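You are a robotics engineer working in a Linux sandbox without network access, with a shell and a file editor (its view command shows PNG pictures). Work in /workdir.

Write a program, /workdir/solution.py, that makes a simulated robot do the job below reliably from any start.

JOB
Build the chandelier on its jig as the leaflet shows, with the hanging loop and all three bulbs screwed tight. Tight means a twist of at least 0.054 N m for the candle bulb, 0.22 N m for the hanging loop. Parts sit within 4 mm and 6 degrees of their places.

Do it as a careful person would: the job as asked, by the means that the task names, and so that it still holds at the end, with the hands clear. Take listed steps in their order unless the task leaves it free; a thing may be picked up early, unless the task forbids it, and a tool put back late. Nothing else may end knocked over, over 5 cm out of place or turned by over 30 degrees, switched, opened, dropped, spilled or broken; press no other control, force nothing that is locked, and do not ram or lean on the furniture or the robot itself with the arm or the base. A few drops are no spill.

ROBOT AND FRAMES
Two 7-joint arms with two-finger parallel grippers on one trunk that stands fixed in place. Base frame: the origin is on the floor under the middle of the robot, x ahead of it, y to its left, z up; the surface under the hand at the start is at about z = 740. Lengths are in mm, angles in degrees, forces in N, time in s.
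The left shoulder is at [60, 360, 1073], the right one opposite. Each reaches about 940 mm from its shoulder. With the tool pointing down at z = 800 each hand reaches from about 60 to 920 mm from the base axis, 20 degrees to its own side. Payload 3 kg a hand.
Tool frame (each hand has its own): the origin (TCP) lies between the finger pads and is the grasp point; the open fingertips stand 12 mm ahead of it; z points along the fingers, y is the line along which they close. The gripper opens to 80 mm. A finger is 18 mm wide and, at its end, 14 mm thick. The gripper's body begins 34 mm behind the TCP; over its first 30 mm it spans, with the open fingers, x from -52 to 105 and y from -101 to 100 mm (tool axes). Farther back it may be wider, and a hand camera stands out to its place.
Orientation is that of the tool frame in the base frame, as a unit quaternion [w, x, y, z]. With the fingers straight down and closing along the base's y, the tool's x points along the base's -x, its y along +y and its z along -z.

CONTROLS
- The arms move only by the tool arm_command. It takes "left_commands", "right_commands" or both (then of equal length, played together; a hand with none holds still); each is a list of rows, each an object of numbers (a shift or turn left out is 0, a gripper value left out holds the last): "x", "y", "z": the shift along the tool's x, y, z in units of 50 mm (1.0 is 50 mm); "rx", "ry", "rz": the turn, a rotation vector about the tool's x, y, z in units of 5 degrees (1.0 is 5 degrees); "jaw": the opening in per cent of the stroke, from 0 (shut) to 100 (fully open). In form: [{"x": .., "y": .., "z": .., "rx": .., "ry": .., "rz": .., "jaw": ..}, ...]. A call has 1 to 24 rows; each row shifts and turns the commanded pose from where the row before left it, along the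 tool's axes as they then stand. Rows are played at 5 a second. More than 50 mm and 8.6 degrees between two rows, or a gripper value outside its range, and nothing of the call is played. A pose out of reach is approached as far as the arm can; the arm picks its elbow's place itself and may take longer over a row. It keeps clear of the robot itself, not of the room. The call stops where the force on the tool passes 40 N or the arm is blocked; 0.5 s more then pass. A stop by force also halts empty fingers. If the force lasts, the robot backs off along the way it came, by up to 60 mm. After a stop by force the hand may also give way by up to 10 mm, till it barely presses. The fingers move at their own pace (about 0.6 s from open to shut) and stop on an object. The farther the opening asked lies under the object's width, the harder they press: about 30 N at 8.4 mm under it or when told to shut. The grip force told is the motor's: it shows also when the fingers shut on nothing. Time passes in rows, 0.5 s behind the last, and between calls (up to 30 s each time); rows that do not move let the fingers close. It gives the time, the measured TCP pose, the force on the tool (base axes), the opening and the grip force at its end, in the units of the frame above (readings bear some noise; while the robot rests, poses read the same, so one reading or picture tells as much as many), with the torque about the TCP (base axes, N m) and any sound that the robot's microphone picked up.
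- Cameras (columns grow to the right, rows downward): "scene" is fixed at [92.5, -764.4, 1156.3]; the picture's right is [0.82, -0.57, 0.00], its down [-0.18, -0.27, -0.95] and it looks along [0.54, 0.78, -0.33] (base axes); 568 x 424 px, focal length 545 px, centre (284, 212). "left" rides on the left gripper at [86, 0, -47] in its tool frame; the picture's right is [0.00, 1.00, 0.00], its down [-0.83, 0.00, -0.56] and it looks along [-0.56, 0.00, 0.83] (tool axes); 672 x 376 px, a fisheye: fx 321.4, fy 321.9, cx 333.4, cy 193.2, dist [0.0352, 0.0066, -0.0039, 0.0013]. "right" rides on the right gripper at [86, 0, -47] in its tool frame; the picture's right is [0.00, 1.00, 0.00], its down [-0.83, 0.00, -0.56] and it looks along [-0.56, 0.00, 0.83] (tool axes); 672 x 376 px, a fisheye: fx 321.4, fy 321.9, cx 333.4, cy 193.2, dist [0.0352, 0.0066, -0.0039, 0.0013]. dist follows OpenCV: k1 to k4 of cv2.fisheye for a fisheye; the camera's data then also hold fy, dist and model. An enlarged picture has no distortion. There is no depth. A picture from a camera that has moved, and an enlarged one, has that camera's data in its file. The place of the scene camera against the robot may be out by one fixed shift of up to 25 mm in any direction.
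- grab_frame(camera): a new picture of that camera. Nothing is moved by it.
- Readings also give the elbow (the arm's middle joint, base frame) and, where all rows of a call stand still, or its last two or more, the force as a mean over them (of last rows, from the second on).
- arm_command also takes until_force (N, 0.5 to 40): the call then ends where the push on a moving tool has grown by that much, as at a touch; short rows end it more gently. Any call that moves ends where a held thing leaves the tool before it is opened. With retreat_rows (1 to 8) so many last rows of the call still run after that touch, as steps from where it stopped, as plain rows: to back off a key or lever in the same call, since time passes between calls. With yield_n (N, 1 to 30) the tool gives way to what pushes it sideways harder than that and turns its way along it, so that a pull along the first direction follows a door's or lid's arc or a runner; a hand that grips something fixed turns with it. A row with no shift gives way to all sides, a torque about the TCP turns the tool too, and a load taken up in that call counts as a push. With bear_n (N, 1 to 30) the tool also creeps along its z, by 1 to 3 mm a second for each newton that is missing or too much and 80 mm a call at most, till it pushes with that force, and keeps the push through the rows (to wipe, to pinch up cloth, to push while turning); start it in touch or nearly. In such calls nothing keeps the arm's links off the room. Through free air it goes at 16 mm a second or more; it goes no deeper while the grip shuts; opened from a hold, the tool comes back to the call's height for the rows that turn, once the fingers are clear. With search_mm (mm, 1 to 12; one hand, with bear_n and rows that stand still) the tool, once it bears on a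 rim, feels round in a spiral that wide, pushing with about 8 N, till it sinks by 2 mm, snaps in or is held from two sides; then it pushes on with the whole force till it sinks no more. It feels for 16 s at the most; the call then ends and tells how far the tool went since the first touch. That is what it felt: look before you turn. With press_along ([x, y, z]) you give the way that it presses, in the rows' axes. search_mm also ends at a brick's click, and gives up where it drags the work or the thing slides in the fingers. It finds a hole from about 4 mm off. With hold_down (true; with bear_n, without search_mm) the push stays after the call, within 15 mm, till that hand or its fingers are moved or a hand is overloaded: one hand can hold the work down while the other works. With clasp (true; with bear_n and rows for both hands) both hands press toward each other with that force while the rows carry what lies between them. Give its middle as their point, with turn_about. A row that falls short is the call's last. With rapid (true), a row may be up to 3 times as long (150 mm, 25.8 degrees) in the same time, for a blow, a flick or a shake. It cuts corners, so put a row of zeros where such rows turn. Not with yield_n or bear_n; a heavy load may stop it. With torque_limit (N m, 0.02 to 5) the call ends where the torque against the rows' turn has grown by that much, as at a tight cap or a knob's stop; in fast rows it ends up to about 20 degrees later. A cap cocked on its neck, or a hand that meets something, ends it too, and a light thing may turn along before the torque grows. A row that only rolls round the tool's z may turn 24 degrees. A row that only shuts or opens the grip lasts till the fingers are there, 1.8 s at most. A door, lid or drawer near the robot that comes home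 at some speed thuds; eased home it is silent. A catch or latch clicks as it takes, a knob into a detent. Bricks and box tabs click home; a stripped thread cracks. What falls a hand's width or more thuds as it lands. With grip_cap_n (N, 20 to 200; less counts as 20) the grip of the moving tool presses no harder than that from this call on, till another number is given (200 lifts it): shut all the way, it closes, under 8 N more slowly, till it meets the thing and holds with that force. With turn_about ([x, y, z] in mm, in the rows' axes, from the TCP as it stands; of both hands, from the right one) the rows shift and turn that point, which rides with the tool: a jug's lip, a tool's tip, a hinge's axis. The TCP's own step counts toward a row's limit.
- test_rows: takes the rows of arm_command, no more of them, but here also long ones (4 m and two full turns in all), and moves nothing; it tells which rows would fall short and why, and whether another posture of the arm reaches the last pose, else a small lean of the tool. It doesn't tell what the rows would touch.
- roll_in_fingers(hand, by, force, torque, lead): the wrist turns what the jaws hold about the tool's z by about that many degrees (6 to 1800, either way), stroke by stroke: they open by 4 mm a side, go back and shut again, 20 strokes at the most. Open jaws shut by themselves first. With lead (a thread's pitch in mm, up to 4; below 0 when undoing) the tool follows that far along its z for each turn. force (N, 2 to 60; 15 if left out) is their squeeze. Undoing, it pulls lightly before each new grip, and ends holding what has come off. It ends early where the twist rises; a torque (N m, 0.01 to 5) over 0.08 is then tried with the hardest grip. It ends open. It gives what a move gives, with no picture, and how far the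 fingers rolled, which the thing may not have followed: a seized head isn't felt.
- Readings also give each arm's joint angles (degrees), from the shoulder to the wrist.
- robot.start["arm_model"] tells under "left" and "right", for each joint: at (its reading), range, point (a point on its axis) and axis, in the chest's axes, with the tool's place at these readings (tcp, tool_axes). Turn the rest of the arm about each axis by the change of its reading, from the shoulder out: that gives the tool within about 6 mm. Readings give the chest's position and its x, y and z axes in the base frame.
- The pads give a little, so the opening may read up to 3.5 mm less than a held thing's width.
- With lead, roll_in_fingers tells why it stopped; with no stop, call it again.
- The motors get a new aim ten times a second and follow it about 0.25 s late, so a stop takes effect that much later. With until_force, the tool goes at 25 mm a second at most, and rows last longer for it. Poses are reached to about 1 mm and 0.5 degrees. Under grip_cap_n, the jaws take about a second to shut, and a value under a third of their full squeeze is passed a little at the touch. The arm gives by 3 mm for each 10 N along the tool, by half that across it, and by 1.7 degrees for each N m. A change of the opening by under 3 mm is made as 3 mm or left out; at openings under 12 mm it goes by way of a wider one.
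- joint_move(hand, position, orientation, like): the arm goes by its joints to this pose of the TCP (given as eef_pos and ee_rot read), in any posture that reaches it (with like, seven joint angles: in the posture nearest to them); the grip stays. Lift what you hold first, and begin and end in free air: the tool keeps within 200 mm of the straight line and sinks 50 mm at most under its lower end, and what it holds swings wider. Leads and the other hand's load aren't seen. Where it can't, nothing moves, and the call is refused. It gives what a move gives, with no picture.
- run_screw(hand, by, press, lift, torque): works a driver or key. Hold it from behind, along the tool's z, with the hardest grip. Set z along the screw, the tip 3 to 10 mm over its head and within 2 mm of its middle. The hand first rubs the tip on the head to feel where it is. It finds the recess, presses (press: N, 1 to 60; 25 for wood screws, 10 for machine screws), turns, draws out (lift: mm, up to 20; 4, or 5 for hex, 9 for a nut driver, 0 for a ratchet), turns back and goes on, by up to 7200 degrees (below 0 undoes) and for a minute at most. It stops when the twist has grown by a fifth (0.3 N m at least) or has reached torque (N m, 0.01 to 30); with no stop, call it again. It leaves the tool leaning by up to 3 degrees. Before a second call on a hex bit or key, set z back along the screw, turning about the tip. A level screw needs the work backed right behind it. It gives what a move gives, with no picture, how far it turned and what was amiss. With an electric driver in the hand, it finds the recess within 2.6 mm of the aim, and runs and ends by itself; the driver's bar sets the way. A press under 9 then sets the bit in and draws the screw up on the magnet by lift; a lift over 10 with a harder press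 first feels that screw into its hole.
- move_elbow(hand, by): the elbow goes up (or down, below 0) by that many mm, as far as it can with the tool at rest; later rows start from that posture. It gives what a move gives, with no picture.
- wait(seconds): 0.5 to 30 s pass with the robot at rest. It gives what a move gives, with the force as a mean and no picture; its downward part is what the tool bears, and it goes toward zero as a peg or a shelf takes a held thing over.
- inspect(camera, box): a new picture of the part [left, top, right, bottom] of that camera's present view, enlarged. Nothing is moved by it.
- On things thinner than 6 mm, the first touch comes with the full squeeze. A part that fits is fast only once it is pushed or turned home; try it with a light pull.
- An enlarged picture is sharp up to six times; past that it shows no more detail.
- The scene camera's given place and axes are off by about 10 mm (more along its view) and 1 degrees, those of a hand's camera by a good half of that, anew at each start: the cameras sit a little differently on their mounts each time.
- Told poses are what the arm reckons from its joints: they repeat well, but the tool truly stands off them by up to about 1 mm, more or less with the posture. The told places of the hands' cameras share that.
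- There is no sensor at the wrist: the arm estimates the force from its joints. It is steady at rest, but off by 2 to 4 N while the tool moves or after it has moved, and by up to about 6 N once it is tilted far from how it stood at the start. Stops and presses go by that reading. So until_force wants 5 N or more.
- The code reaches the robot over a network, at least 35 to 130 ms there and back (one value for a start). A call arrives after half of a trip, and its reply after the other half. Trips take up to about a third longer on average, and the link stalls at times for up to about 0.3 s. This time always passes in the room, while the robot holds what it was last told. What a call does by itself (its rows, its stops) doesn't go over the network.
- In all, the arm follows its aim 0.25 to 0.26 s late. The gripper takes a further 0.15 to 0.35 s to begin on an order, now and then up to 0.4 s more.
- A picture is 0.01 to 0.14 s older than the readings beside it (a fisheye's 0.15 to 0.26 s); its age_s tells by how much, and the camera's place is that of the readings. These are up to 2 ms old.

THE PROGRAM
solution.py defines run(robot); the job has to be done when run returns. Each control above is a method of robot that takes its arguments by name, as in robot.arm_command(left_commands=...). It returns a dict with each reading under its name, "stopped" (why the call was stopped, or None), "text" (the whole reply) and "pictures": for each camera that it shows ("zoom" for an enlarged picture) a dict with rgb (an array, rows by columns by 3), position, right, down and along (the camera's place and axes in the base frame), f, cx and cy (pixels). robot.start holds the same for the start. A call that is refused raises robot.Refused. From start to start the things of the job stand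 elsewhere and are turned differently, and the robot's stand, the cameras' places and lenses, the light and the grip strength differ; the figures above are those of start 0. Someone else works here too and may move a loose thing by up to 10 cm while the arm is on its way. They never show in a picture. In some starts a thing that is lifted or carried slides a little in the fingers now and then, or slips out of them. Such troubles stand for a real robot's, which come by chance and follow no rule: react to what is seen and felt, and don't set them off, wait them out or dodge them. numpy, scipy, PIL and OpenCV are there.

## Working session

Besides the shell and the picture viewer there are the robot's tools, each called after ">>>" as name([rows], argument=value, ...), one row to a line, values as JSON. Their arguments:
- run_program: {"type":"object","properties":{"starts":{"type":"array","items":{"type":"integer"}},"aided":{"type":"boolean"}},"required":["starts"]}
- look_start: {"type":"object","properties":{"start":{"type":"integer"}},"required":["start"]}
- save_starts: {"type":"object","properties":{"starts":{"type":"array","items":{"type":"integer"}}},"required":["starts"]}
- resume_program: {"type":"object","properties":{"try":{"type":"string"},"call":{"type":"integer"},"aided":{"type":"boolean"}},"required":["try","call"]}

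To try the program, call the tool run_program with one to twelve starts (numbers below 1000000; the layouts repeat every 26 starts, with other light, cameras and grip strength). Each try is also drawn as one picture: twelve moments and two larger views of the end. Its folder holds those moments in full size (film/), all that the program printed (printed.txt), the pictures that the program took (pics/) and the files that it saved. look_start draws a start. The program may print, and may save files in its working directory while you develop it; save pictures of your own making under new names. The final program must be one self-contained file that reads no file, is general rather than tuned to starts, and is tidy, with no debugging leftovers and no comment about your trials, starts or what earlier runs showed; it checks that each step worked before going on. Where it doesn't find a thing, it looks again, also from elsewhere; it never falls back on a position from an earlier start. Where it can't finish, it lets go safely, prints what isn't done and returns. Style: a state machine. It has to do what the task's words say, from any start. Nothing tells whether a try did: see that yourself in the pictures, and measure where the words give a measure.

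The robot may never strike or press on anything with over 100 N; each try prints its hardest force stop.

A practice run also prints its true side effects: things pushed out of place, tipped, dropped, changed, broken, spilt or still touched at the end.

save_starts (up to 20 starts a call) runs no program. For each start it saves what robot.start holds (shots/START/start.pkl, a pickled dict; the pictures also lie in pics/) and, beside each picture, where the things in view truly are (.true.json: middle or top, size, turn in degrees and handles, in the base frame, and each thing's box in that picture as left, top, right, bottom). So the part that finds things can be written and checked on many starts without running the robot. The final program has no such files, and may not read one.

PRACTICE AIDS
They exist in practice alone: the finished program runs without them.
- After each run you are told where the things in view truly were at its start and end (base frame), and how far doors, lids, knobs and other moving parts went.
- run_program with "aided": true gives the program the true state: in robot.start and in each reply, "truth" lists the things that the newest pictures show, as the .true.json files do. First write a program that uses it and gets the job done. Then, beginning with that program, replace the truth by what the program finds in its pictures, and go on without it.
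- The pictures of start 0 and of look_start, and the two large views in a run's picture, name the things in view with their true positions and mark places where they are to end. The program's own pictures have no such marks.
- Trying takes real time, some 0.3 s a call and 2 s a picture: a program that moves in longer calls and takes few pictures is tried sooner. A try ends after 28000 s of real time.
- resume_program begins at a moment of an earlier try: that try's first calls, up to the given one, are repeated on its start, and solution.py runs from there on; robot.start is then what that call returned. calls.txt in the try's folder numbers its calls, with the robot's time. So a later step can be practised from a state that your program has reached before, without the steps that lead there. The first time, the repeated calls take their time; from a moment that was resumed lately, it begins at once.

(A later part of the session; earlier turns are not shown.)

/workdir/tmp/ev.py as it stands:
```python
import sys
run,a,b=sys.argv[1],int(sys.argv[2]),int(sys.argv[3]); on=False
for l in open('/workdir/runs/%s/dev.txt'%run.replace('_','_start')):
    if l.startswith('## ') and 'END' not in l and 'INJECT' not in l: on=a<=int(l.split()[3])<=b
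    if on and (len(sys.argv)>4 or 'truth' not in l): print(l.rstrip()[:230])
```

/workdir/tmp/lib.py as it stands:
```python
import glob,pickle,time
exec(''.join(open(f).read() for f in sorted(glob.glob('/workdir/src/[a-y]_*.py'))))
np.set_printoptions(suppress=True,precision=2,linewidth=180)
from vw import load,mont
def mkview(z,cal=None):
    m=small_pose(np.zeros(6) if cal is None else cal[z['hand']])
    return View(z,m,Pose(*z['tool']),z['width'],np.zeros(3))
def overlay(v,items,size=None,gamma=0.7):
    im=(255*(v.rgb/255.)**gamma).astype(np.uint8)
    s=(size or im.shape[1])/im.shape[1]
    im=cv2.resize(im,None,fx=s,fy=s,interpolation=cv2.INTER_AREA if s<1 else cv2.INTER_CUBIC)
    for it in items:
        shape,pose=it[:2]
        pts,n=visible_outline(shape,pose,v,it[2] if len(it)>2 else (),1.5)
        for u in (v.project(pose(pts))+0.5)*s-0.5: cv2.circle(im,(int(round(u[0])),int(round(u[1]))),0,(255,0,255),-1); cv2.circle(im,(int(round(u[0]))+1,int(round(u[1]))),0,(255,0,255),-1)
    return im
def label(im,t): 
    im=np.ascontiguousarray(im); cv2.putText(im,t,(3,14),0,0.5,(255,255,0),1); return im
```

```bash
cd /workdir; cat src/i_handling.py src/j_screwing.py
```

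```text
# ---------------------------------------------------------------------------------------------
# Handling parts
# ---------------------------------------------------------------------------------------------

SEEN = 0.35
HOVER = 32.0
SWINGS = (0, 15, -15, 30, -30)
HOST_EXTENTS = {"hub": 110, "arm": 70, "shade": 150}


class PartLost(StepFailed):
    """A part is not where it was thought to be."""

    def __init__(self, part):
        super().__init__(f"the {part.kind} is not where it should be")
        self.part = part


def sight(shop, arm, thing, spread, search, points=None):
    """Measures a thing anew, in an enlarged picture of it or of some of its points."""
    points = thing.surface(8) if points is None else points
    view = arm.zoom(points, 6 + search)
    return fit_shape(thing.shape, [view], thing.pose, spread, Pose(points.mean(0)),
                     shop.around(thing), search)


def sight_loose(shop, arm, part):
    match = refit(shop, part, [arm.zoom(part.surface(8), 14)], 8)
    if match.score < SEEN:
        raise PartLost(part)
    part.seen_at(match.pose)


def check_grip(shop, arm):
    """Measures how the part sits in the fingers; it may have slid."""
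    part = arm.load
    if not arm.holds():
        raise StepFailed(f"the {part.kind} has slipped out")
    part.pose = arm.pose * arm.grip
    tool, crosswise = arm.pose, angle_between(part.pose.axis, arm.pose.axis) < 125
    twist = 3 if crosswise or part.kind in TURNED_PARTS else 0
    slid = [4, 1.5 if crosswise else 0.7, 6, 2, 8, 2 * twist]
    match = Match(part, [arm.zoom(part.surface(8), 12)], shop.around(part), tool)
    match.attempt([part.pose], [1.5, 0.7, 1, 1, 2, twist], 3)
    match.attempt([part.pose], slid, 9, 0.05)
    if crosswise:
        match.attempt(spun(part.kind, match.pose), slid, 5, 0.08, 0.5)
    swung = [part.pose.turned(turn(tool.R @ (0, swing, skew)), tool.p)
             for swing, skew in product(SWINGS, SWINGS if crosswise else [0])]
    if match.attempt(swung[1:], slid, 9, 0.15, 0.45).score > 0.25:
        part.seen_at(match.pose)
        arm.grip = tool.inverse() * part.pose


def home_in(arm, tool, way, distances):
    """Nears the tool pose in steps that each take out the error of the last."""
    for distance in distances:
        error = tool.shifted(way * distance) * arm.pose.inverse()
        if arm.feel(error * arm.aim, shift=12, until_force=12):
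            raise StepFailed("the hand met something")


def close_on(arm, part, hold, tool, way):
    """Goes the last way to the tool pose, feeling for anything in between, and grips the part."""
    if arm.feel(arm.aim.shifted(tool.p - arm.pose.p), shift=5, until_force=8):
        if (arm.pose.p - tool.p) @ way > 2:
            raise StepFailed(f"the fingers met something on the way to the {part.kind}")
        arm.feel(arm.aim.shifted(way))
    if not arm.shut_on(hold.width):
        arm.jaw(opening_for(hold))
        raise PartLost(part)
    arm.take(part)
    arm.grip = settled(part.kind, hold, arm.grip)


def fetch(shop, plan):
    arm, part, hold = plan.arm, plan.part, plan.hold
    shop.set_opening(arm, opening_for(hold))
    above = part.surface(8)[:, 2].max() + HOVER - plan.tool.p[2]
    shop.travel(arm, plan.tool.shifted(UP * above))
    before = part.pose
    sight_loose(shop, arm, part)
    centre = before(UP * hold.height)
    swing = turn_of(part.pose.R @ before.R.T)[2]
    tool = plan.tool.turned(rot_z(swing), centre).shifted((part.pose(UP * hold.height) - centre) * (1, 1, 0))
    if not np.isfinite(Scene(shop, shop.standing(part)).holding(arm, hold, [tool]).cost):
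        raise StepFailed(f"there is no room for the hand at the {part.kind}")
    way = rising_way(tool)
    home_in(arm, tool, way, [above - 4, above - 10])
    close_on(arm, part, hold, tool, way)
    shop.unseat(part)
    arm.move(arm.aim.shifted(UP * 35), shift=12)
    check_grip(shop, arm)


def let_go(shop, arm, part, width):
    """Opens the fingers and lifts them above the part and whatever it sits on."""
    arm.jaw(width)
    arm.load = arm.grip = None
    top = max(thing.surface(8)[:, 2].max() for thing in shop.standing()
              if flat_distance(thing.pose.p, part.pose.p) < 6)
    clear = arm.aim.shifted(rising_way(arm.aim) * 20)
    clear = Pose((*clear.p[:2], max(top + HOVER, clear.p[2])), clear.R)
    arm.move(arm.aim.shifted(rising_way(arm.aim) * 20), clear, clear, shift=15)


def put_down(shop, arm, hold, spots, slack):
    """Sets the held part down at the first of the spots where the hand has room.

    A lying part may touch down with one end first.
    """
    part, scene, best = arm.load, Scene(shop, shop.standing()), Choice()
    for spot, swing in product(spots, SWINGS[:1] if is_upright(spots[0]) else SWINGS[:3]):
        grip = Pose(R=rot_y(swing)) * arm.grip
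        best = min(best, scene.setting(arm, hold, grip, spot, slack), key=cost_of)
        if best.cost < TIGHT:
            break
    if best.tool is None:
        raise StepFailed(f"there is no room to put the {part.kind} down")
    arm.trying = best.tool
    shop.travel(arm, best.tool.shifted(UP * 25))
    check_grip(shop, arm)
    rest = Thing(part.kind, set_on_table(part.kind, part.pose))
    landing = arm.aim.shifted(UP * (rest.surface(2.5)[:, 2].min() - part.surface(2.5)[:, 2].min()))
    arm.feel(landing.shifted(UP * 1.5), shift=4, until_force=12)
    arm.feel(landing.shifted(-UP * 2.5), shift=2, until_force=5)
    part.pose = set_on_table(part.kind, arm.pose * arm.grip)
    let_go(shop, arm, part, opening_for(hold._replace(aside=0)))
    arm.trying = None
    sight_loose(shop, arm, part)


def set_down_here(shop):
    """Lowers the held part until it rests on whatever is under it, and lets go."""
    arm = shop.holder()
    part, gap = arm.load, arm.pose(arm.surface())[:, 2].min() - TABLE
    arm.feel(arm.aim.shifted(-UP * gap), shift=5, until_force=6)
    part.pose = arm.pose * arm.grip
    let_go(shop, arm, part, arm.width + 18)


def meeting_pose(shop, giver, taking):
    """Where the giver offers the part: both hands lean toward each other, low over the table."""
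    taker, relief = shop.other(giver), Scene(shop, shop.standing()).relief
    if cKDTree(GRIPPER.surface(11)).query(taking(GRIPPER.surface(11)))[0].min() < 6:
        raise StepFailed("the hands would touch each other")
    down, apart = unit(UP + taking.axis), unit(taking.axis - UP)
    outward = heading(90 * giver.side)
    rotation = np.c_[-UP, outward, np.cross(-UP, outward)] @ np.array([down, apart, np.cross(down, apart)])
    offsets = product((-200, -150, -80), range(-225, 226, 75), (110, 150, 190, 240, 300))
    places = [shop.jig.pose.p + offset for offset in offsets]
    offers = [Pose(place, rot_y(pitch) @ rotation) for place, pitch in product(places, (0, -15))]
    costs = np.array([(offer.p[2] - TABLE) / 25 for offer in offers])
    for arm, hand in ((giver, Pose()), (taker, taking)):
        costs += 2 * np.max([relief.crowding(arm, [offer * hand * Pose(-UP * back) for offer in offers],
                                             arm.surface()) for back in range(0, 101, 20)], 0)
    if not np.isfinite(costs.min()):
        raise StepFailed("there is no room for the hands to meet")
    return offers[int(np.argmin(costs))]


def sight_offered(giver, taker):
    """Measures the part in one hand with the other's camera; it may have swung in the fingers."""
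    part, tool, spread = giver.load, giver.pose, [2, 2, 2, 2, 4, 2]
    match = Match(part, [taker.zoom(part.surface(8), 22)], [(fingers(giver.width), tool)], tool)
    match.attempt([part.pose.turned(turn(swing * tool.R[:, 1]), tool.p)
                   for swing in (0, 12, -12, 24, -24, 36, -36)], spread, 5, enough=0.6)
    if match.attempt(spun(part.kind, match.pose), spread, 5, 0.08, 0.5).score < SEEN:
        raise StepFailed(f"the {taker.name} camera does not see the {part.kind}")
    part.seen_at(match.pose)
    giver.grip = tool.inverse() * part.pose


def hand_over(shop, giver, grip):
    """The other hand takes the held part by its top, in this grip."""
    taker, part = shop.other(giver), giver.load
    hold = TOP_HOLDS[part.kind]

    def taking():
        roll = 0 if part.kind in TURNED_PARTS else bearing(giver.grip.R[2])
        return giver.grip * Pose(R=rot_z(roll)) * grip.inverse()

    shop.park(taker)
    taker.jaw(opening_for(hold))
    shop.travel(giver, meeting_pose(shop, giver, taking()))
    check_grip(shop, giver)
    tool, back = giver.pose * taking(), part.pose.axis
    shop.fly(taker, tool.shifted(back * 100))
    taker.move(tool.shifted(back * 60), tool.shifted(back * 60), shift=20)
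    sight_offered(giver, taker)
    if angle_between(back, part.pose.axis) > 10:
        raise StepFailed(f"the {part.kind} has swung round in the fingers")
    tool = giver.pose * taking()
    home_in(taker, tool, back, [48, 40])
    try:
        close_on(taker, part, hold, tool, back)
    except StepFailed as failure:
        taker.move(tool.shifted(back * 60), shift=15)
        raise StepFailed(f"the {taker.name} hand did not get the {part.kind}") from failure
    giver.jaw(giver.width + 16)
    giver.load = giver.grip = None
    giver.move(giver.aim * Pose(-UP * 40), giver.aim * Pose(-UP * 100), shift=20)
    check_grip(shop, taker)


def holding_at(arm, goal):
    """The tool pose, nearest to the present one, that has the held part at the goal."""
    if arm.load.kind not in KEYED_PARTS:
        now = arm.pose * arm.grip
        goal = Pose(goal.p, aligning(now.axis, goal.axis) @ now.R)
    return goal * arm.grip.inverse()


def sight_host(shop, arm, seat, tool):
    """Hovers over the seat, and measures what the held part goes on."""
    host, hover = seat.base, hovering(seat, tool)
    lift = Scene(shop, shop.standing()).relief.lifts(arm, [hover], arm.surface(), 9)[0]
    shop.travel(arm, hover.shifted(UP * max(lift, 0)))
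    check_grip(shop, arm)
    points = host.surface(5)
    mouth = seat.goal((-ARM_SPAN, 0, 35) if seat.kind == "arm" else UP * seat.depth)
    points = points[np.linalg.norm(points - mouth, axis=1) < HOST_EXTENTS.get(seat.kind, 45)]
    fit = sight(shop, arm, host, [2, 2, 0.4, 0.4, 0.4, seat.kind in KEYED_PARTS], 5, points)
    if fit.score > SEEN:
        host.pose = fit.pose
    arm.move(Pose((*holding_at(arm, seat.goal).p[:2], arm.aim.p[2]), arm.aim.R), shift=20)


def ease_in(arm, seat, tool):
    """Starts the hub into its close nest: a corner dips in, is pushed home, and the rest follows."""
    corners = [seat.goal.R @ heading(30 + 60 * i) for i in range(6)]
    corner = max(corners, key=lambda corner: corner @ tool.R[:, 1] * (-1) ** len(arm.failures))

    def tipped(ahead, height, tilt):
        pose = tool.turned(turn(tilt * np.cross(UP, corner)), seat.goal(UP * HUB_FOOT))
        return pose.shifted(ahead * corner + UP * (seat.depth + height))

    arm.move(tipped(-2.5, 12, 7), shift=10, swing=2)
    home_in(arm, tipped(-2.5, 2.6, 7), UP, [7, 4, 0])
    error = arm.aim * tipped(-2.5, 2.6, 7).inverse()
    way = (2.5, 2.6, 7), (2.5, 0, 5), (2, -2.5, 2.5), (1.5, -4, 0), (0, -6, 0)
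    arm.feel(*(error * tipped(*step) for step in way), shift=1.5, swing=0.5, until_force=10)


def insert(shop, arm, seat):
    """Slides the held part on to its seat, as far as the hand can follow it."""
    choice = Scene(shop, shop.standing(), seat).seating(arm, arm.grip)
    if not np.isfinite(choice.cost):
        raise StepFailed(f"the {arm.name} hand cannot bring the {seat.kind} to its seat")
    arm.trying = choice.tool
    sight_host(shop, arm, seat, choice.tool)
    tool, way = holding_at(arm, seat.goal), seat.goal.axis

    def left():
        return (arm.pose.p - tool.p) @ way

    if seat.kind == "hub":
        ease_in(arm, seat, tool)
    else:
        home_in(arm, tool, way, [seat.depth + gap for gap in (14, 8, 3)])
    lowest, before = choice.drop or -3, np.inf
    for _ in range(7):
        arm.feel(arm.aim.shifted(-way * (left() - lowest)), shift=2.5, until_force=5)
        blocked, before = abs(left() - before) < 1.5, left()
        if blocked and seat.kind != "hub" and (left() > seat.depth - 5 or seat.kind == "arm"):
            arm.play([{}] * 2, bear_n=5, search_mm=3, press_along=list(-way @ arm.pose.R))
            arm.aim, before = arm.pose, np.inf
        if not arm.holds():
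            raise StepFailed(f"the {seat.kind} has slipped out")
        if left() < choice.drop + 2.5:
            break
    if left() > max(choice.drop + 2.5, seat.depth - 25):
        raise StepFailed(f"the {seat.kind} does not go on")
    arm.load.pose = seat.upright(Pose(seat.goal.p, (arm.pose * arm.grip).R))


def check_seated(shop, arm, seat, part):
    """Makes sure that the part is down on its seat; a part that is stuck higher up is found."""
    part.pose = seat.upright(Pose(seat.goal(-UP * seat.thread), part.pose.R))
    spread, points = [3, 3, 2, 1, 1, 2 if part.kind in TURNED_PARTS else 0], part.surface(8)
    for heights in np.arange(0, seat.thread + 4, 3), np.arange(0, seat.depth + seat.thread + 6, 5):
        view = arm.zoom(np.concatenate([points, points + UP * heights[-1]]), 12)
        match = Match(part, [view], shop.around(part))
        match.attempt([part.pose.shifted(UP * height) for height in heights], spread, 6)
        if match.score > SEEN and seat.bears(match.pose):
            part.pose = match.pose
            return
    if match.score < SEEN + 0.1:
        raise PartLost(part)
    part.pose = match.pose
    raise StepFailed(f"the {part.kind} is not down on its seat")
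# ---------------------------------------------------------------------------------------------
# Screwing
# ---------------------------------------------------------------------------------------------

# A thread: its pitch, the twist (N m) to read for it to be surely tight and the one to aim at,
# degrees for each row, and where to grip the part and how wide to open round it.
Thread = namedtuple("Thread", "pitch tight aim swing hold opening")
THREADS = {"bulb": Thread(2.5, 0.19, 0.28, 8, Hold(42, 32), 48),
           "loop": Thread(1.4, 0.3, 0.42, 6, Hold(44, 6), 46)}
MOST_STROKES = 70


class Crank:
    """Turns a part on its thread, stroke by stroke, within the sweep that the hand has room for.

    The hand starts at the sweep's beginning, with the part in its fingers or between them.
    The twist's reading has an offset, which shows whenever the fingers open after a stroke.
    """

    def __init__(self, shop, arm, seat):
        self.arm, self.seat, self.part, self.thread = arm, seat, seat.part, THREADS[seat.kind]
        self.rotation, self.angle, self.turned = arm.aim.R, 0.0, 0.0
        self.offsets, self.borne, self.gained = [], [], [0.0]
        tools = [arm.aim.turned(rot_z(azimuth), self.part.pose.p) for azimuth in AZIMUTHS]
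        costs = Scene(shop, shop.standing(), seat).around.crowding(arm, tools, hand_surface(50))
        steps = max(2, free_turns(np.r_[0, 0, 0, costs[3:]])[0])
        while steps > 2 and not arm.reaches(tools[1:steps + 1]):
            steps -= 1
        self.sweep = 10.0 * steps

    def turn(self, angle, **options):
        """Turns the gripped part clockwise, following the thread; returns why it was stopped."""
        arm, start, lead = self.arm, self.arm.aim, self.thread.pitch / 360
        steps = np.linspace(0, angle, math.ceil(angle / self.thread.swing - 0.01) + 1)[1:]
        poses = [start.turned(rot_z(-step), self.part.pose.p).shifted(-UP * lead * step)
                 for step in steps]
        before = bearing(arm.pose.R[:, 0])
        stopped = arm.feel(*poses, swing=8.5, **options)
        short = (angle - before + bearing(arm.pose.R[:, 0]) + 60) % 360 - 60
        self.angle, self.turned = self.angle + angle - short, self.turned + angle - short
        sunk = min(lead * self.turned, self.seat.thread)
        self.part.pose = Pose((*self.part.pose.p[:2], self.seat.goal.p[2] - sunk),
                              rot_z(short - angle) @ self.part.pose.R)
        if "torque" not in stopped if stopped else short > 5:
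            raise StepFailed(f"the {self.part.kind} could not be turned: {stopped or 'out of reach'}")
        return stopped

    def twist(self):
        """The twist on the part; it reads true only after a clockwise turn."""
        return self.arm.read("moment")[2] - np.median(self.offsets or [0])

    def nip_up(self):
        """Turns on in small steps while the twist rises; tells whether it has risen."""
        twists = [self.twist()]
        while sum(twists[-2:]) < 2 * self.thread.aim and len(twists) < 14:
            if self.angle > self.sweep + 6:
                break
            if len(twists) > 6 and max(twists[-3:]) < 0.15:
                return False
            self.turn(2)
            twists.append(self.twist())
        return True

    def stroke(self):
        """Turns to the end of the sweep, or until the part has come to bear."""
        step = 4
        while self.sweep - self.angle > 3:
            stopped = self.turn(min(self.sweep - self.angle, step), torque_limit=0.25)
            if (stopped or self.twist() > 0.2) and self.nip_up():
                break
            step = 24 * self.thread.swing

    def release(self):
        """Opens the fingers; the twist falls by as much as the part has borne."""
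        arm, before = self.arm, self.arm.read("moment")[2]
        arm.jaw(self.thread.opening)
        arm.load = arm.grip = None
        self.offsets.append(arm.read("moment")[2])
        self.borne.append(before - self.offsets[-1])
        self.gained.append(self.turned)

    def is_tight(self):
        """Whether the part has borne the twist twice running, and has hardly turned any more."""
        firm = sum(twist > self.thread.tight for twist in self.borne[-2:])
        return firm == 2 and self.gained[-1] - self.gained[-2] < min(45, self.sweep - 3)

    def is_hopeless(self):
        turns = self.seat.thread / self.thread.pitch
        return self.turned > 360 * (turns + 2) or len(self.borne) > MOST_STROKES

    def grip(self):
        if not self.arm.shut_on(self.thread.hold.width):
            raise StepFailed(f"the fingers did not get the {self.part.kind}")

    def turn_back(self):
        """Takes the open hand back: for a bulb all the way, for the loop to its flat sides."""
        arm, start = self.arm, 0.0
        if self.part.kind == "loop":
            start = (bearing(self.rotation[:, 1]) - bearing(self.part.pose.R[:, 0])) % 180
        if start > self.sweep - 10:
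            raise StepFailed(f"there is no room to turn the {self.part.kind}")
        centre = self.part.pose(UP * self.thread.hold.height)
        angles = np.linspace(self.angle, start, math.ceil(abs(self.angle - start) / 8) + 2)
        arm.move(*(Pose(centre, rot_z(-angle) @ self.rotation) for angle in angles), swing=8.5)
        home_in(arm, arm.aim, UP, [0])
        self.angle = start


def hover_over(shop, seat):
    """Brings an open hand over a part that stands on its thread; returns that arm."""
    scene = Scene(shop, shop.standing(), seat)
    choice, arm = min(((scene.seating(arm, top_grip(seat.kind, 0, tilt)), arm)
                       for arm, tilt in product(shop.arms, (0, 10))), key=lambda pair: pair[0].cost)
    if not np.isfinite(choice.cost):
        raise StepFailed(f"no hand can get at the {seat.kind}")
    arm.trying = choice.tool
    shop.set_opening(arm, THREADS[seat.kind].opening)
    shop.travel(arm, choice.tool.shifted(UP * 55))
    return arm


def sight_on_thread(shop, arm, seat, play):
    """Measures a part that stands on its thread; tells whether it was seen."""
    fit = sight(shop, arm, seat.part, [2, 2, play, 1, 1, 10 if seat.kind == "loop" else 0], 8)
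    if fit.score > SEEN:
        seat.part.pose = seat.upright(fit.pose)
    return fit.score > SEEN


def reach_round(arm, seat):
    tool = Pose(seat.part.pose(UP * THREADS[seat.kind].hold.height), arm.aim.R)
    if arm.feel(tool, shift=5, until_force=10):
        raise StepFailed(f"the fingers met something on the way to the {seat.kind}")


def screw_tight(shop, seat):
    """Screws the part down on its seat until it is tight; returns the arm that did it."""
    thread, arm = THREADS[seat.kind], shop.holder()
    if arm is None:
        arm = hover_over(shop, seat)
        if not sight_on_thread(shop, arm, seat, 4):
            raise PartLost(seat.part)
        reach_round(arm, seat)
    try:
        crank = Crank(shop, arm, seat)
        if arm.load:
            arm.feel(arm.aim.shifted(-UP))
            crank.turn(min(crank.sweep, 120), torque_limit=0.6)
            crank.release()
        while not crank.is_tight():
            if crank.is_hopeless():
                raise StepFailed(f"the {seat.kind} does not come tight")
            crank.turn_back()
            crank.grip()
            crank.stroke()
            crank.release()
        return arm
    finally:
        let_go(shop, arm, seat.part, thread.opening)


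def true_up(shop, seat):
    """Screwing swings a chandelier arm within its play; this takes it back by its bulb."""
    arm, peg = hover_over(shop, seat), seat.base.pose((-ARM_SPAN, 0, 0))
    for extra in (0.4, 0.8, 1.2):
        if not sight_on_thread(shop, arm, seat, 0.5):
            break
        error = wrap(bearing(seat.home - peg) - bearing(seat.part.pose.p - peg))
        if abs(error) < 0.8:
            break
        reach_round(arm, seat)
        try:
            arm.jaw(0)
            home_in(arm, arm.pose.turned(rot_z(error + np.sign(error) * extra), peg), UP, [0, 0])
        finally:
            let_go(shop, arm, seat.part, THREADS[seat.kind].opening)
    arm.trying = None
```

```bash
cd /workdir; cat build.py; cat tmp/dev.py; cat tmp/full.py; cat tmp/sub.py; cd tmp; python3 lint.py x | grep -v "unused local" | cut -c1-150
```

```text
import sys,glob
parts=[open(f).read().rstrip('\n')+'\n' for f in sorted(glob.glob('/workdir/src/*.py'))]
parts+=[open('/workdir/tmp/'+f).read() for f in sys.argv[1:]]
src='\n\n'.join(parts)
compile(src,'solution.py','exec')
open('/workdir/solution.py','w').write(src)
print(len(src.split('\n')),'lines')

# ---- development harness ----
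import pickle, os, time, traceback, sys
np.set_printoptions(suppress=True, precision=1, linewidth=200)
LOG = open('dev.txt', 'w') if __name__ != 'offline' else sys.stdout
def log(*a):
    print(*a, file=LOG); LOG.flush()
COUNT = [0]
TRUTH = {}
class Spy:
    def __init__(s, robot):
        s.r = robot; s.start = robot.start; s.Refused = robot.Refused; s.calls = open('calls_dev.txt', 'w')
    def __getattr__(s, name):
        def f(**k):
            t = time.time()
            try:
                r = getattr(s.r, name)(**k)
            except s.r.Refused as e:
                print(COUNT[0], 'REFUSED', name, e, file=s.calls); s.calls.flush(); raise
            COUNT[0] += 1
            h = k.get('hand') or k.get('camera') or ('left' if 'left_commands' in k else 'right')
            o = {a: (len(b) if a.endswith('commands') else b) for a, b in k.items()}
            if h + '_eef_pos' in r and name not in ('inspect', 'grab_frame', 'test_rows'):
                print(COUNT[0], '%.1f' % r['time'], name, o, 'p', np.array(r[h + '_eef_pos']), 'F', np.array(r[h + '_force']), 'M', r[h + '_moment'], 'w', r[h + '_grip_width'], r[h + '_finger_force'], r['stopped'], 'q', np.array(r[h + '_joint angles']).round().astype(int).tolist(), 'e', np.array(r[h + '_elbow']).round().astype(int).tolist(),
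                      '|', ' '.join(l for l in r['text'].split('\n') if not l.startswith(('left_', 'right_', 'time', 'chest'))) [:400], '%.1fs' % (time.time() - t), file=s.calls)
            else:
                print(COUNT[0], name, o, r['text'][:200].replace('\n', ' ') if name == 'test_rows' else '', '%.1fs' % (time.time() - t), file=s.calls)
            s.calls.flush()
            if r.get('truth') is not None: TRUTH['now'] = r['truth']
            return r
        return f
_view = Arm.view
def _keep(self, data):
    v = _view(self, data)
    z = dict(data, hand=self.name, tool=(v.tool.p, v.tool.R), width=self.width, bias=self.bias, mount=(self.mount.p, self.mount.R), truth=TRUTH.get('now'), n=COUNT[0])
    z['jpg'] = cv2.imencode('.png', z.pop('rgb')[:, :, ::-1])[1]
    os.makedirs('v', exist_ok=True) if False else None
    pickle.dump(z, open('v%04d.pkl' % COUNT[0], 'wb'))
    v.n = COUNT[0]
    return v
Arm.view = _keep
_fit = fit_shape
FITS = []
def fit_shape(shape, views, guess, spread, frame=None, others=(), search=0.0):
    f = _fit(shape, views, guess, spread, frame, others, search)
    name = next((k for k, s in SHAPES.items() if s is shape), '?')
    ns = [getattr(v, 'n', 0) for v in views]
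    log('   fit', name, ns, 'at', f.pose.p, 'd', f.pose.p - guess.p, 'r', turn_of(f.pose.R @ guess.R.T), 'score %.2f' % f.score)
    FITS.append((name, ns, (guess.p, guess.R), (f.pose.p, f.pose.R), f.score))
    pickle.dump(FITS, open('fits.pkl', 'wb'))
    return f
def _state(self):
    s=self.shop
    return dict(things=[(t.kind,t.pose.p,t.pose.R) for t in s.things],seats=[(s.things.index(x.part) if x.part in s.things else None,x.done) for x in s.seats],
      arms=[((a.mount.p,a.mount.R),a.bias,a.parked,a.lane) for a in s.arms],area=s.area,call=COUNT[0]+BASE[0],start={k:v for k,v in START.items()})
BASE=[0]; START={}
def _wrap(name):
    f=getattr(Builder,name)
    def g(self):
        rd=self.shop.arms[0].readings
        if name=='plan':
            pickle.dump(_state(self),open('st%04d.pkl'%(COUNT[0]+BASE[0]),'wb'))
        log('##',name,'call',COUNT[0]+BASE[0],'t',rd['time'],self.seat.kind if self.seat else '',('TROUBLE: %s'%self.trouble)[:260] if name in('recover','give_up') else '')
        if name=='recover': print('R',COUNT[0]+BASE[0],self.failed.name,self.seat.kind if self.seat else '',str(self.trouble)[:60])
        r=f(self)
        if name=='plan' and r is State.FETCH:
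            p=self.move; log('   PLAN',p.part.kind,p.part.pose.p,p.arm.name,'az %.0f tilt %.0f'%(bearing(p.tool.R[:,0]),angle_between(p.tool.axis,-UP)),p.hold,p.placer.name,p.spot.p if p.spot else 'seat','%.1f'%p.cost)
        if name=='calibrate':
            for a in self.shop.arms: log('CAL',a.name,a.mount.p,turn_of(a.mount.R).round(2).tolist(),a.bias,self.shop.jig.pose.p)
        if name=='survey' and not os.path.exists('stock.pkl'): pickle.dump([(t.kind,t.pose.p,t.pose.R) for t in self.shop.things],open('stock.pkl','wb'))
        if name in('insert','screw','fetch','hand_over','put_aside'): tr(self.move.part.kind if self.move else self.seat.kind)
        return r
    setattr(Builder,name,g)
for _s in State:
    if _s is not State.END: _wrap(_s.name.lower())
def tr(name):
    t=TRUTH.get('now') or []
    t=t['things'] if isinstance(t,dict) else t
    if t: log('   truth',[(x['centre'],x['yaw'],x['tilt']) for x in t if name in x['name']])
def run(robot):
    spy=Spy(robot); st=None
    if 'arm_model' not in robot.start or 'left' not in robot.start.get('pictures',{}) or robot.start['time']>0:
        st=pickle.load(open(open('/workdir/tmp/resume.txt').read().strip(),'rb'))
        spy.start=dict(robot.start,**st['start']); BASE[0]=COUNT[0]=st['call']; BASE[0]=0
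    START.update(arm_model=spy.start['arm_model'],pictures={h:dict(spy.start['pictures'][h],rgb=np.zeros((376,672,0),np.uint8)) for h in HANDS})
    b=Builder(spy); s=b.shop
    try:
        if st:
            s.things=[Thing(k,Pose(p,R)) for k,p,R in st['things']]; s.jig=s.of_kind('jig')[0]; s.lay_out(); s.area=st['area']
            for x,(i,d) in zip(s.seats,st['seats']): x.part,x.done=(None if i is None else s.things[i]),d
            for a,(m,bias,parked,lane) in zip(s.arms,st['arms']): a.mount,a.bias,a.parked,a.lane,a.calibrated=Pose(*m),bias,parked,lane,True; a.aim=a.pose
            b.find_jig=lambda:State.PLAN
        b.run()
        log('## END',s.arms[0].readings['time'],time.process_time())
    except Exception: log(traceback.format_exc()); print('EXC')
def sub(f,a,b,n=1):
    f=f if f.startswith('/') else '/workdir/src/'+f
    s=open(f).read(); assert s.count(a)>=1,(f,a); open(f,'w').write(s.replace(a,b) if n==0 else s.replace(a,b,n))
unused finish
unused give_up
unused put_aside
unused recover
unused screw
b_shapes.py 198 102
b_shapes.py 207 101
c_vision.py 275 102
f_workshop.py 56 105
f_workshop.py 178 101
f_workshop.py 179 102
g_calibration.py 56 101
g_calibration.py 131 106
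g_tumble.py 36 101
h_planning.py 93 105
h_planning.py 106 104
h_planning.py 123 101
h_planning.py 129 106
h_planning.py 135 104
h_planning.py 154 103
h_planning.py 213 103
h_planning.py 228 101
h_planning.py 255 105
h_planning.py 287 110
h_planning.py 288 110
h_planning.py 324 102
i_handling.py 85 109
i_handling.py 149 107
i_handling.py 155 104
i_handling.py 230 101
j_screwing.py 45 102
```

```bash
cd /workdir/tmp; python3 ev.py 043_37 440 560 | cut -c1-170 | head -70; cat sf.py
```

```text
## recover call 442 t 684.6 column TROUBLE: the left arm did not get through: the held thing left the tool
## search call 443 t 685.7 column
   fit column [457, 463, 475] at [ 510.3 -100.2  842.1] d [-0.   0.   0.1] r [0. 0. 0.] score 0.08
   fit column [457, 463, 475] at [ 510.3 -100.3  845.9] d [-0.   0.  -0.1] r [-0.  0.  0.] score 0.08
   fit column [457, 463, 475] at [ 510.3 -100.2  849.9] d [ 0.   0.1 -0.1] r [ 0. -0.  0.] score 0.12
   fit column [457, 463, 475] at [ 510.3 -100.3  853.7] d [-0.  -0.  -0.3] r [-0. -0. -0.] score 0.11
   fit column [457, 463, 475] at [ 510.3 -100.2  858. ] d [-0.   0.1  0. ] r [0. 0. 0.] score 0.09
   fit column [457, 463, 475] at [ 510.2 -100.2  862.2] d [-0.1  0.1  0.2] r [0.1 0.  0. ] score 0.10
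   fit column [457, 463, 475] at [ 510.2 -100.3  865.5] d [-0.1  0.  -0.5] r [0.  0.1 0. ] score 0.12
   fit column [457, 463, 475] at [ 510.3 -100.3  869.9] d [ 0.  -0.  -0.1] r [-0. -0. -0.] score 0.10
   fit column [457, 463, 475] at [ 510.3 -100.3  873.8] d [-0.   0.  -0.2] r [ 0. -0.  0.] score 0.13
   fit column [457, 463, 475] at [ 510.3 -100.3  877.9] d [ 0.  -0.  -0.1] r [-0.  -0.1 -0. ] score 0.12
   fit column [457, 463, 475] at [ 510.3 -100.2  882. ] d [-0.  0.  0.] r [0. 0. 0.] score 0.11
   fit column [457, 463, 475] at [ 510.3 -100.2  886.2] d [-0.   0.   0.2] r [0. 0. 0.] score 0.13
   fit column [457, 463, 475] at [ 510.3 -100.2  890. ] d [-0.1  0.   0. ] r [0. 0. 0.] score 0.14
   fit column [457, 463, 475] at [ 510.2 -100.3  893.9] d [-0.1  0.  -0.1] r [0.  0.1 0. ] score 0.13
   fit column [457, 463, 475] at [ 510.1 -100.2  898.1] d [-0.2  0.   0.1] r [0.  0.2 0. ] score 0.12
   fit column [457, 463, 475] at [ 510.2 -100.3  902. ] d [-0.1  0.   0. ] r [0.  0.1 0. ] score 0.07
   fit column [457, 463, 475] at [ 510.3 -100.3  906.2] d [0.  0.  0.2] r [ 0. -0.  0.] score 0.06
   fit column [457, 463, 475] at [ 510.3 -100.3  910. ] d [-0.  0. -0.] r [0. 0. 0.] score 0.01
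   fit column [457, 463, 475] at [ 510.3 -100.3  914.1] d [ 0.  -0.   0.1] r [-0. -0. -0.] score 0.04
   fit column [457, 463, 475] at [ 510.3 -100.3  918. ] d [0. 0. 0.] r [0. 0. 0.] score 0.00
   fit column [457, 463, 475] at [ 510.3 -100.3  922. ] d [0. 0. 0.] r [0. 0. 0.] score 0.00
   fit column [457, 463, 475] at [ 510.3 -100.3  926. ] d [0. 0. 0.] r [0. 0. 0.] score 0.00
   fit column [457, 463, 475] at [ 510.3 -100.3  930. ] d [0. 0. 0.] r [0. 0. 0.] score 0.00
   fit column [457, 463, 475] at [ 510.3 -100.3  934. ] d [0. 0. 0.] r [0. 0. 0.] score 0.00
   fit column [457, 463, 475] at [ 510.3 -100.3  938. ] d [0. 0. 0.] r [0. 0. 0.] score 0.00
   fit column [457, 463, 475] at [ 510.3 -100.3  942. ] d [0. 0. 0.] r [0. 0. 0.] score 0.00
   fit column [457, 463, 475] at [ 510.3 -100.3  946. ] d [0. 0. 0.] r [0. 0. 0.] score 0.00
   fit column [457, 463, 475] at [ 510.3 -100.3  950. ] d [0. 0. 0.] r [0. 0. 0.] score 0.00
   fit column [457, 463, 475] at [ 510.3 -100.3  954. ] d [0. 0. 0.] r [0. 0. 0.] score 0.00
   fit bulb [463, 457, 469, 475] at [ 374.8 -283.1  759.7] d [ 0.1  1.2 -0.3] r [ 0.   0.1 -1.6] score 0.71
   fit bulb [463, 457, 469, 475] at [ 375.1 -283.1  759.8] d [ 0.3  1.2 -0.1] r [ 0.1  1.5 -1.4] score 0.74
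   fit column [463, 457, 475, 469] at [ 465.9 -182.6  740. ] d [ 1.4 -1.   0. ] r [-0. -0. -0.] score 0.24
   fit column [475, 469, 457, 463] at [ 447.6 -346.6  740. ] d [ 1.1 -0.   0. ] r [-0.  0.  0.] score 0.21
   fit column [469, 457, 463, 475] at [ 229.5 -210.6  740. ] d [-1.  1.  0.] r [ 0. -0.  0.] score 0.25
   fit column [475, 469, 463, 457] at [ 442.8 -346.1  751.1] d [-0.3  0.1  0.1] r [ 0.   0.  -1.1] score 0.56
   fit column [475, 469, 463, 457] at [ 442.7 -346.1  751.3] d [-0.4 -0.   0.3] r [ 0.   0.1 -1. ] score 0.55
   fit column [475, 469, 463, 457] at [ 416.5 -341.3  751. ] d [0.4 1.9 0. ] r [-0.  -0.  -0.8] score 0.31
   fit column [475, 469, 463, 457] at [ 416.  -341.2  750.7] d [-0.1  1.9 -0.3] r [-0.1 -0.5 -0.8] score 0.30
   fit column [457, 469, 475, 463] at [ 278. -151.  751.] d [-0.5 -0.5  0. ] r [-0.   0.  -0.6] score 0.27
   fit column [457, 469, 475, 463] at [ 278.  -151.   750.8] d [-0.5 -0.5 -0.2] r [-0.5  0.  -0.5] score 0.28
## plan call 476 t 736.0 column
   PLAN column [ 442.8 -346.1  751.1] right az 169 tilt 0 Hold(height=30, width=22, aside=0) left seat 7.6
## fetch call 476 t 736.0 column
   fit column [482] at [ 442.5 -345.1  750.8] d [-0.3  1.  -0.2] r [-0.  -0.2 -1.4] score 0.45
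   fit column [482] at [ 442.9 -345.   749.5] d [ 0.1  1.1 -1.6] r [-0.5 -2.4 -1.6] score 0.48
   fit column [488] at [ 443.  -344.   787.2] d [0.7 0.8 0.8] r [ 0.2  0.7 -0.2] score 0.34
   fit column [488] at [ 442.4 -343.4  784.5] d [ 0.1  1.3 -1.8] r [-0.5 -2.8 -0.5] score 0.29
   fit column [488] at [ 443.  -343.4  787.3] d [-1.9 -6.   1. ] r [0.  0.9 8.3] score 0.30
   fit column [488] at [ 443.4 -348.5  785.3] d [ 1.7  4.  -1. ] r [-0.4 -2.8 -5.8] score 0.22
   fit column [488] at [ 446.5 -331.8  777.8] d [-2.8 -0.6 -8.6] r [-0.7 -2.4  1.7] score 0.12
   fit column [488] at [ 445.8 -358.   790.4] d [2.8 2.1 4.1] r [ 0.6  2.8 -3.3] score 0.14
   fit column [488] at [ 442.  -343.   791.1] d [-0.4  1.8 -3. ] r [-0.2 -0.6 -2.2] score 0.26
   fit column [488] at [ 440.4 -352.2  793.3] d [ -4.7 -14.7  -0.7] r [-0.2 -0.6 19.1] score 0.09
   fit column [488] at [ 440.4 -346.1  792.7] d [-1.4  6.5 -1.4] r [ 0.2  1.9 -9.2] score 0.21
   fit column [488] at [ 445.8 -340.1  789.6] d [-3.7 -9.  -4.2] r [ 0.1 -0.4 15. ] score 0.12
   fit column [488] at [ 443.8 -349.2  789.6] d [ 0.7 11.  -4.2] r [  0.1   1.7 -16.8] score 0.12
   fit column [488] at [ 440.7 -343.6  786.5] d [-3.4  1.5  7.7] r [ 0.4  1.6 -1.6] score 0.73
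## hand_over call 488 t 752.7 column
## recover call 489 t 754.9 column TROUBLE: the hands would touch each other
## hand_over call 490 t 756.1 column
## recover call 491 t 756.9 column TROUBLE: the hands would touch each other
## hand_over call 492 t 758.1 column
## recover call 493 t 758.9 column TROUBLE: the hands would touch each other
## put_back call 494 t 760.0 column
   fit column [499] at [ 401.  -378.6  787.5] d [ 0.3 -0.4  0.7] r [-0.1  1.2  0.7] score 0.75
   fit column [499] at [ 401.  -378.6  787.6] d [ 0.3 -0.4  0.8] r [-0.1  1.4  0.7] score 0.75
   fit column [504] at [ 403.  -389.4  751.2] d [  1.4 -10.2   0.2] r [ 0.1 -0.4  0.4] score 0.84
   fit column [504] at [ 403.  -389.4  751.2] d [  1.4 -10.2   0.2] r [ 0.1 -0.5  0.4] score 0.84
# show best fit per picture
from show import *
def sf(run,ns,cols=3,size=450):
    F=pickle.load(open('/workdir/runs/%s/fits.pkl'%run,'rb')); ims=[]
    for n in ns:
        v=loadv(run,n); fs=[f for f in F if n in f[1] and f[0] in SHAPES]
        f=max(fs,key=lambda f:f[4]) if fs else None
        s=size*v.rgb.shape[1]/max(v.rgb.shape[:2])
        ims.append(label(overlay(v,[(SHAPES[f[0]],Pose(*f[3]))] if f else [],s,0.55),'%d %.2f'%(n,f[4] if f else 0)))
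    mont(ims,cols,'a.png')
if __name__=='__main__':
    a=sys.argv; sf(a[1],[int(x) for x in a[4:]],int(a[2]),int(a[3]))
```

```bash
cd /workdir/tmp; python3 sf.py 043_start37 2 520 475 482 488 504; cat show.py
```

```text
import sys
from lib import *
def shrunk(data,scale):
    if scale>=1: return data
    rgb=cv2.resize(data['rgb'],None,fx=scale,fy=scale,interpolation=cv2.INTER_AREA)
    return dict(data,rgb=rgb,f=data['f']*scale,cx=(data['cx']+.5)*scale-.5,cy=(data['cy']+.5)*scale-.5)
def loadv(run,n,point=None,res=5):
    z=pickle.load(open('/workdir/runs/%s/v%04d.pkl'%(run,n),'rb')); z['rgb']=cv2.imdecode(z['jpg'],1)[:,:,::-1].copy()
    if point is not None: z=shrunk(z,res*np.linalg.norm(z['position']-point)/z['f'])
    v=View(z,Pose(*z['mount']),Pose(*z['tool']),z['width'],z.get('bias',np.zeros(3))); v.n=n; return v
def show(run,ns,cols=3,size=500,out='/workdir/tmp/a.png',fit=True):
    try: F=pickle.load(open('/workdir/runs/%s/fits.pkl'%run,'rb'))
    except Exception: F=[]
    ims=[]
    for n in ns:
        v=loadv(run,n)
        items={}
        for f in F:
            if n in f[1] and f[0] in SHAPES and fit: items[(f[0],tuple((f[3][0]/15).round()))]=(SHAPES[f[0]],Pose(*f[3]))
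        s=size*v.rgb.shape[1]/max(v.rgb.shape[:2])
        ims.append(label(overlay(v,list(items.values()),s),str(n)))
    mont(ims,cols,out)
if __name__=='__main__':
    a=sys.argv
    show(a[1],[int(x) for x in a[4:] if x!='-'],int(a[2]),int(a[3]),fit='-' not in a)
```

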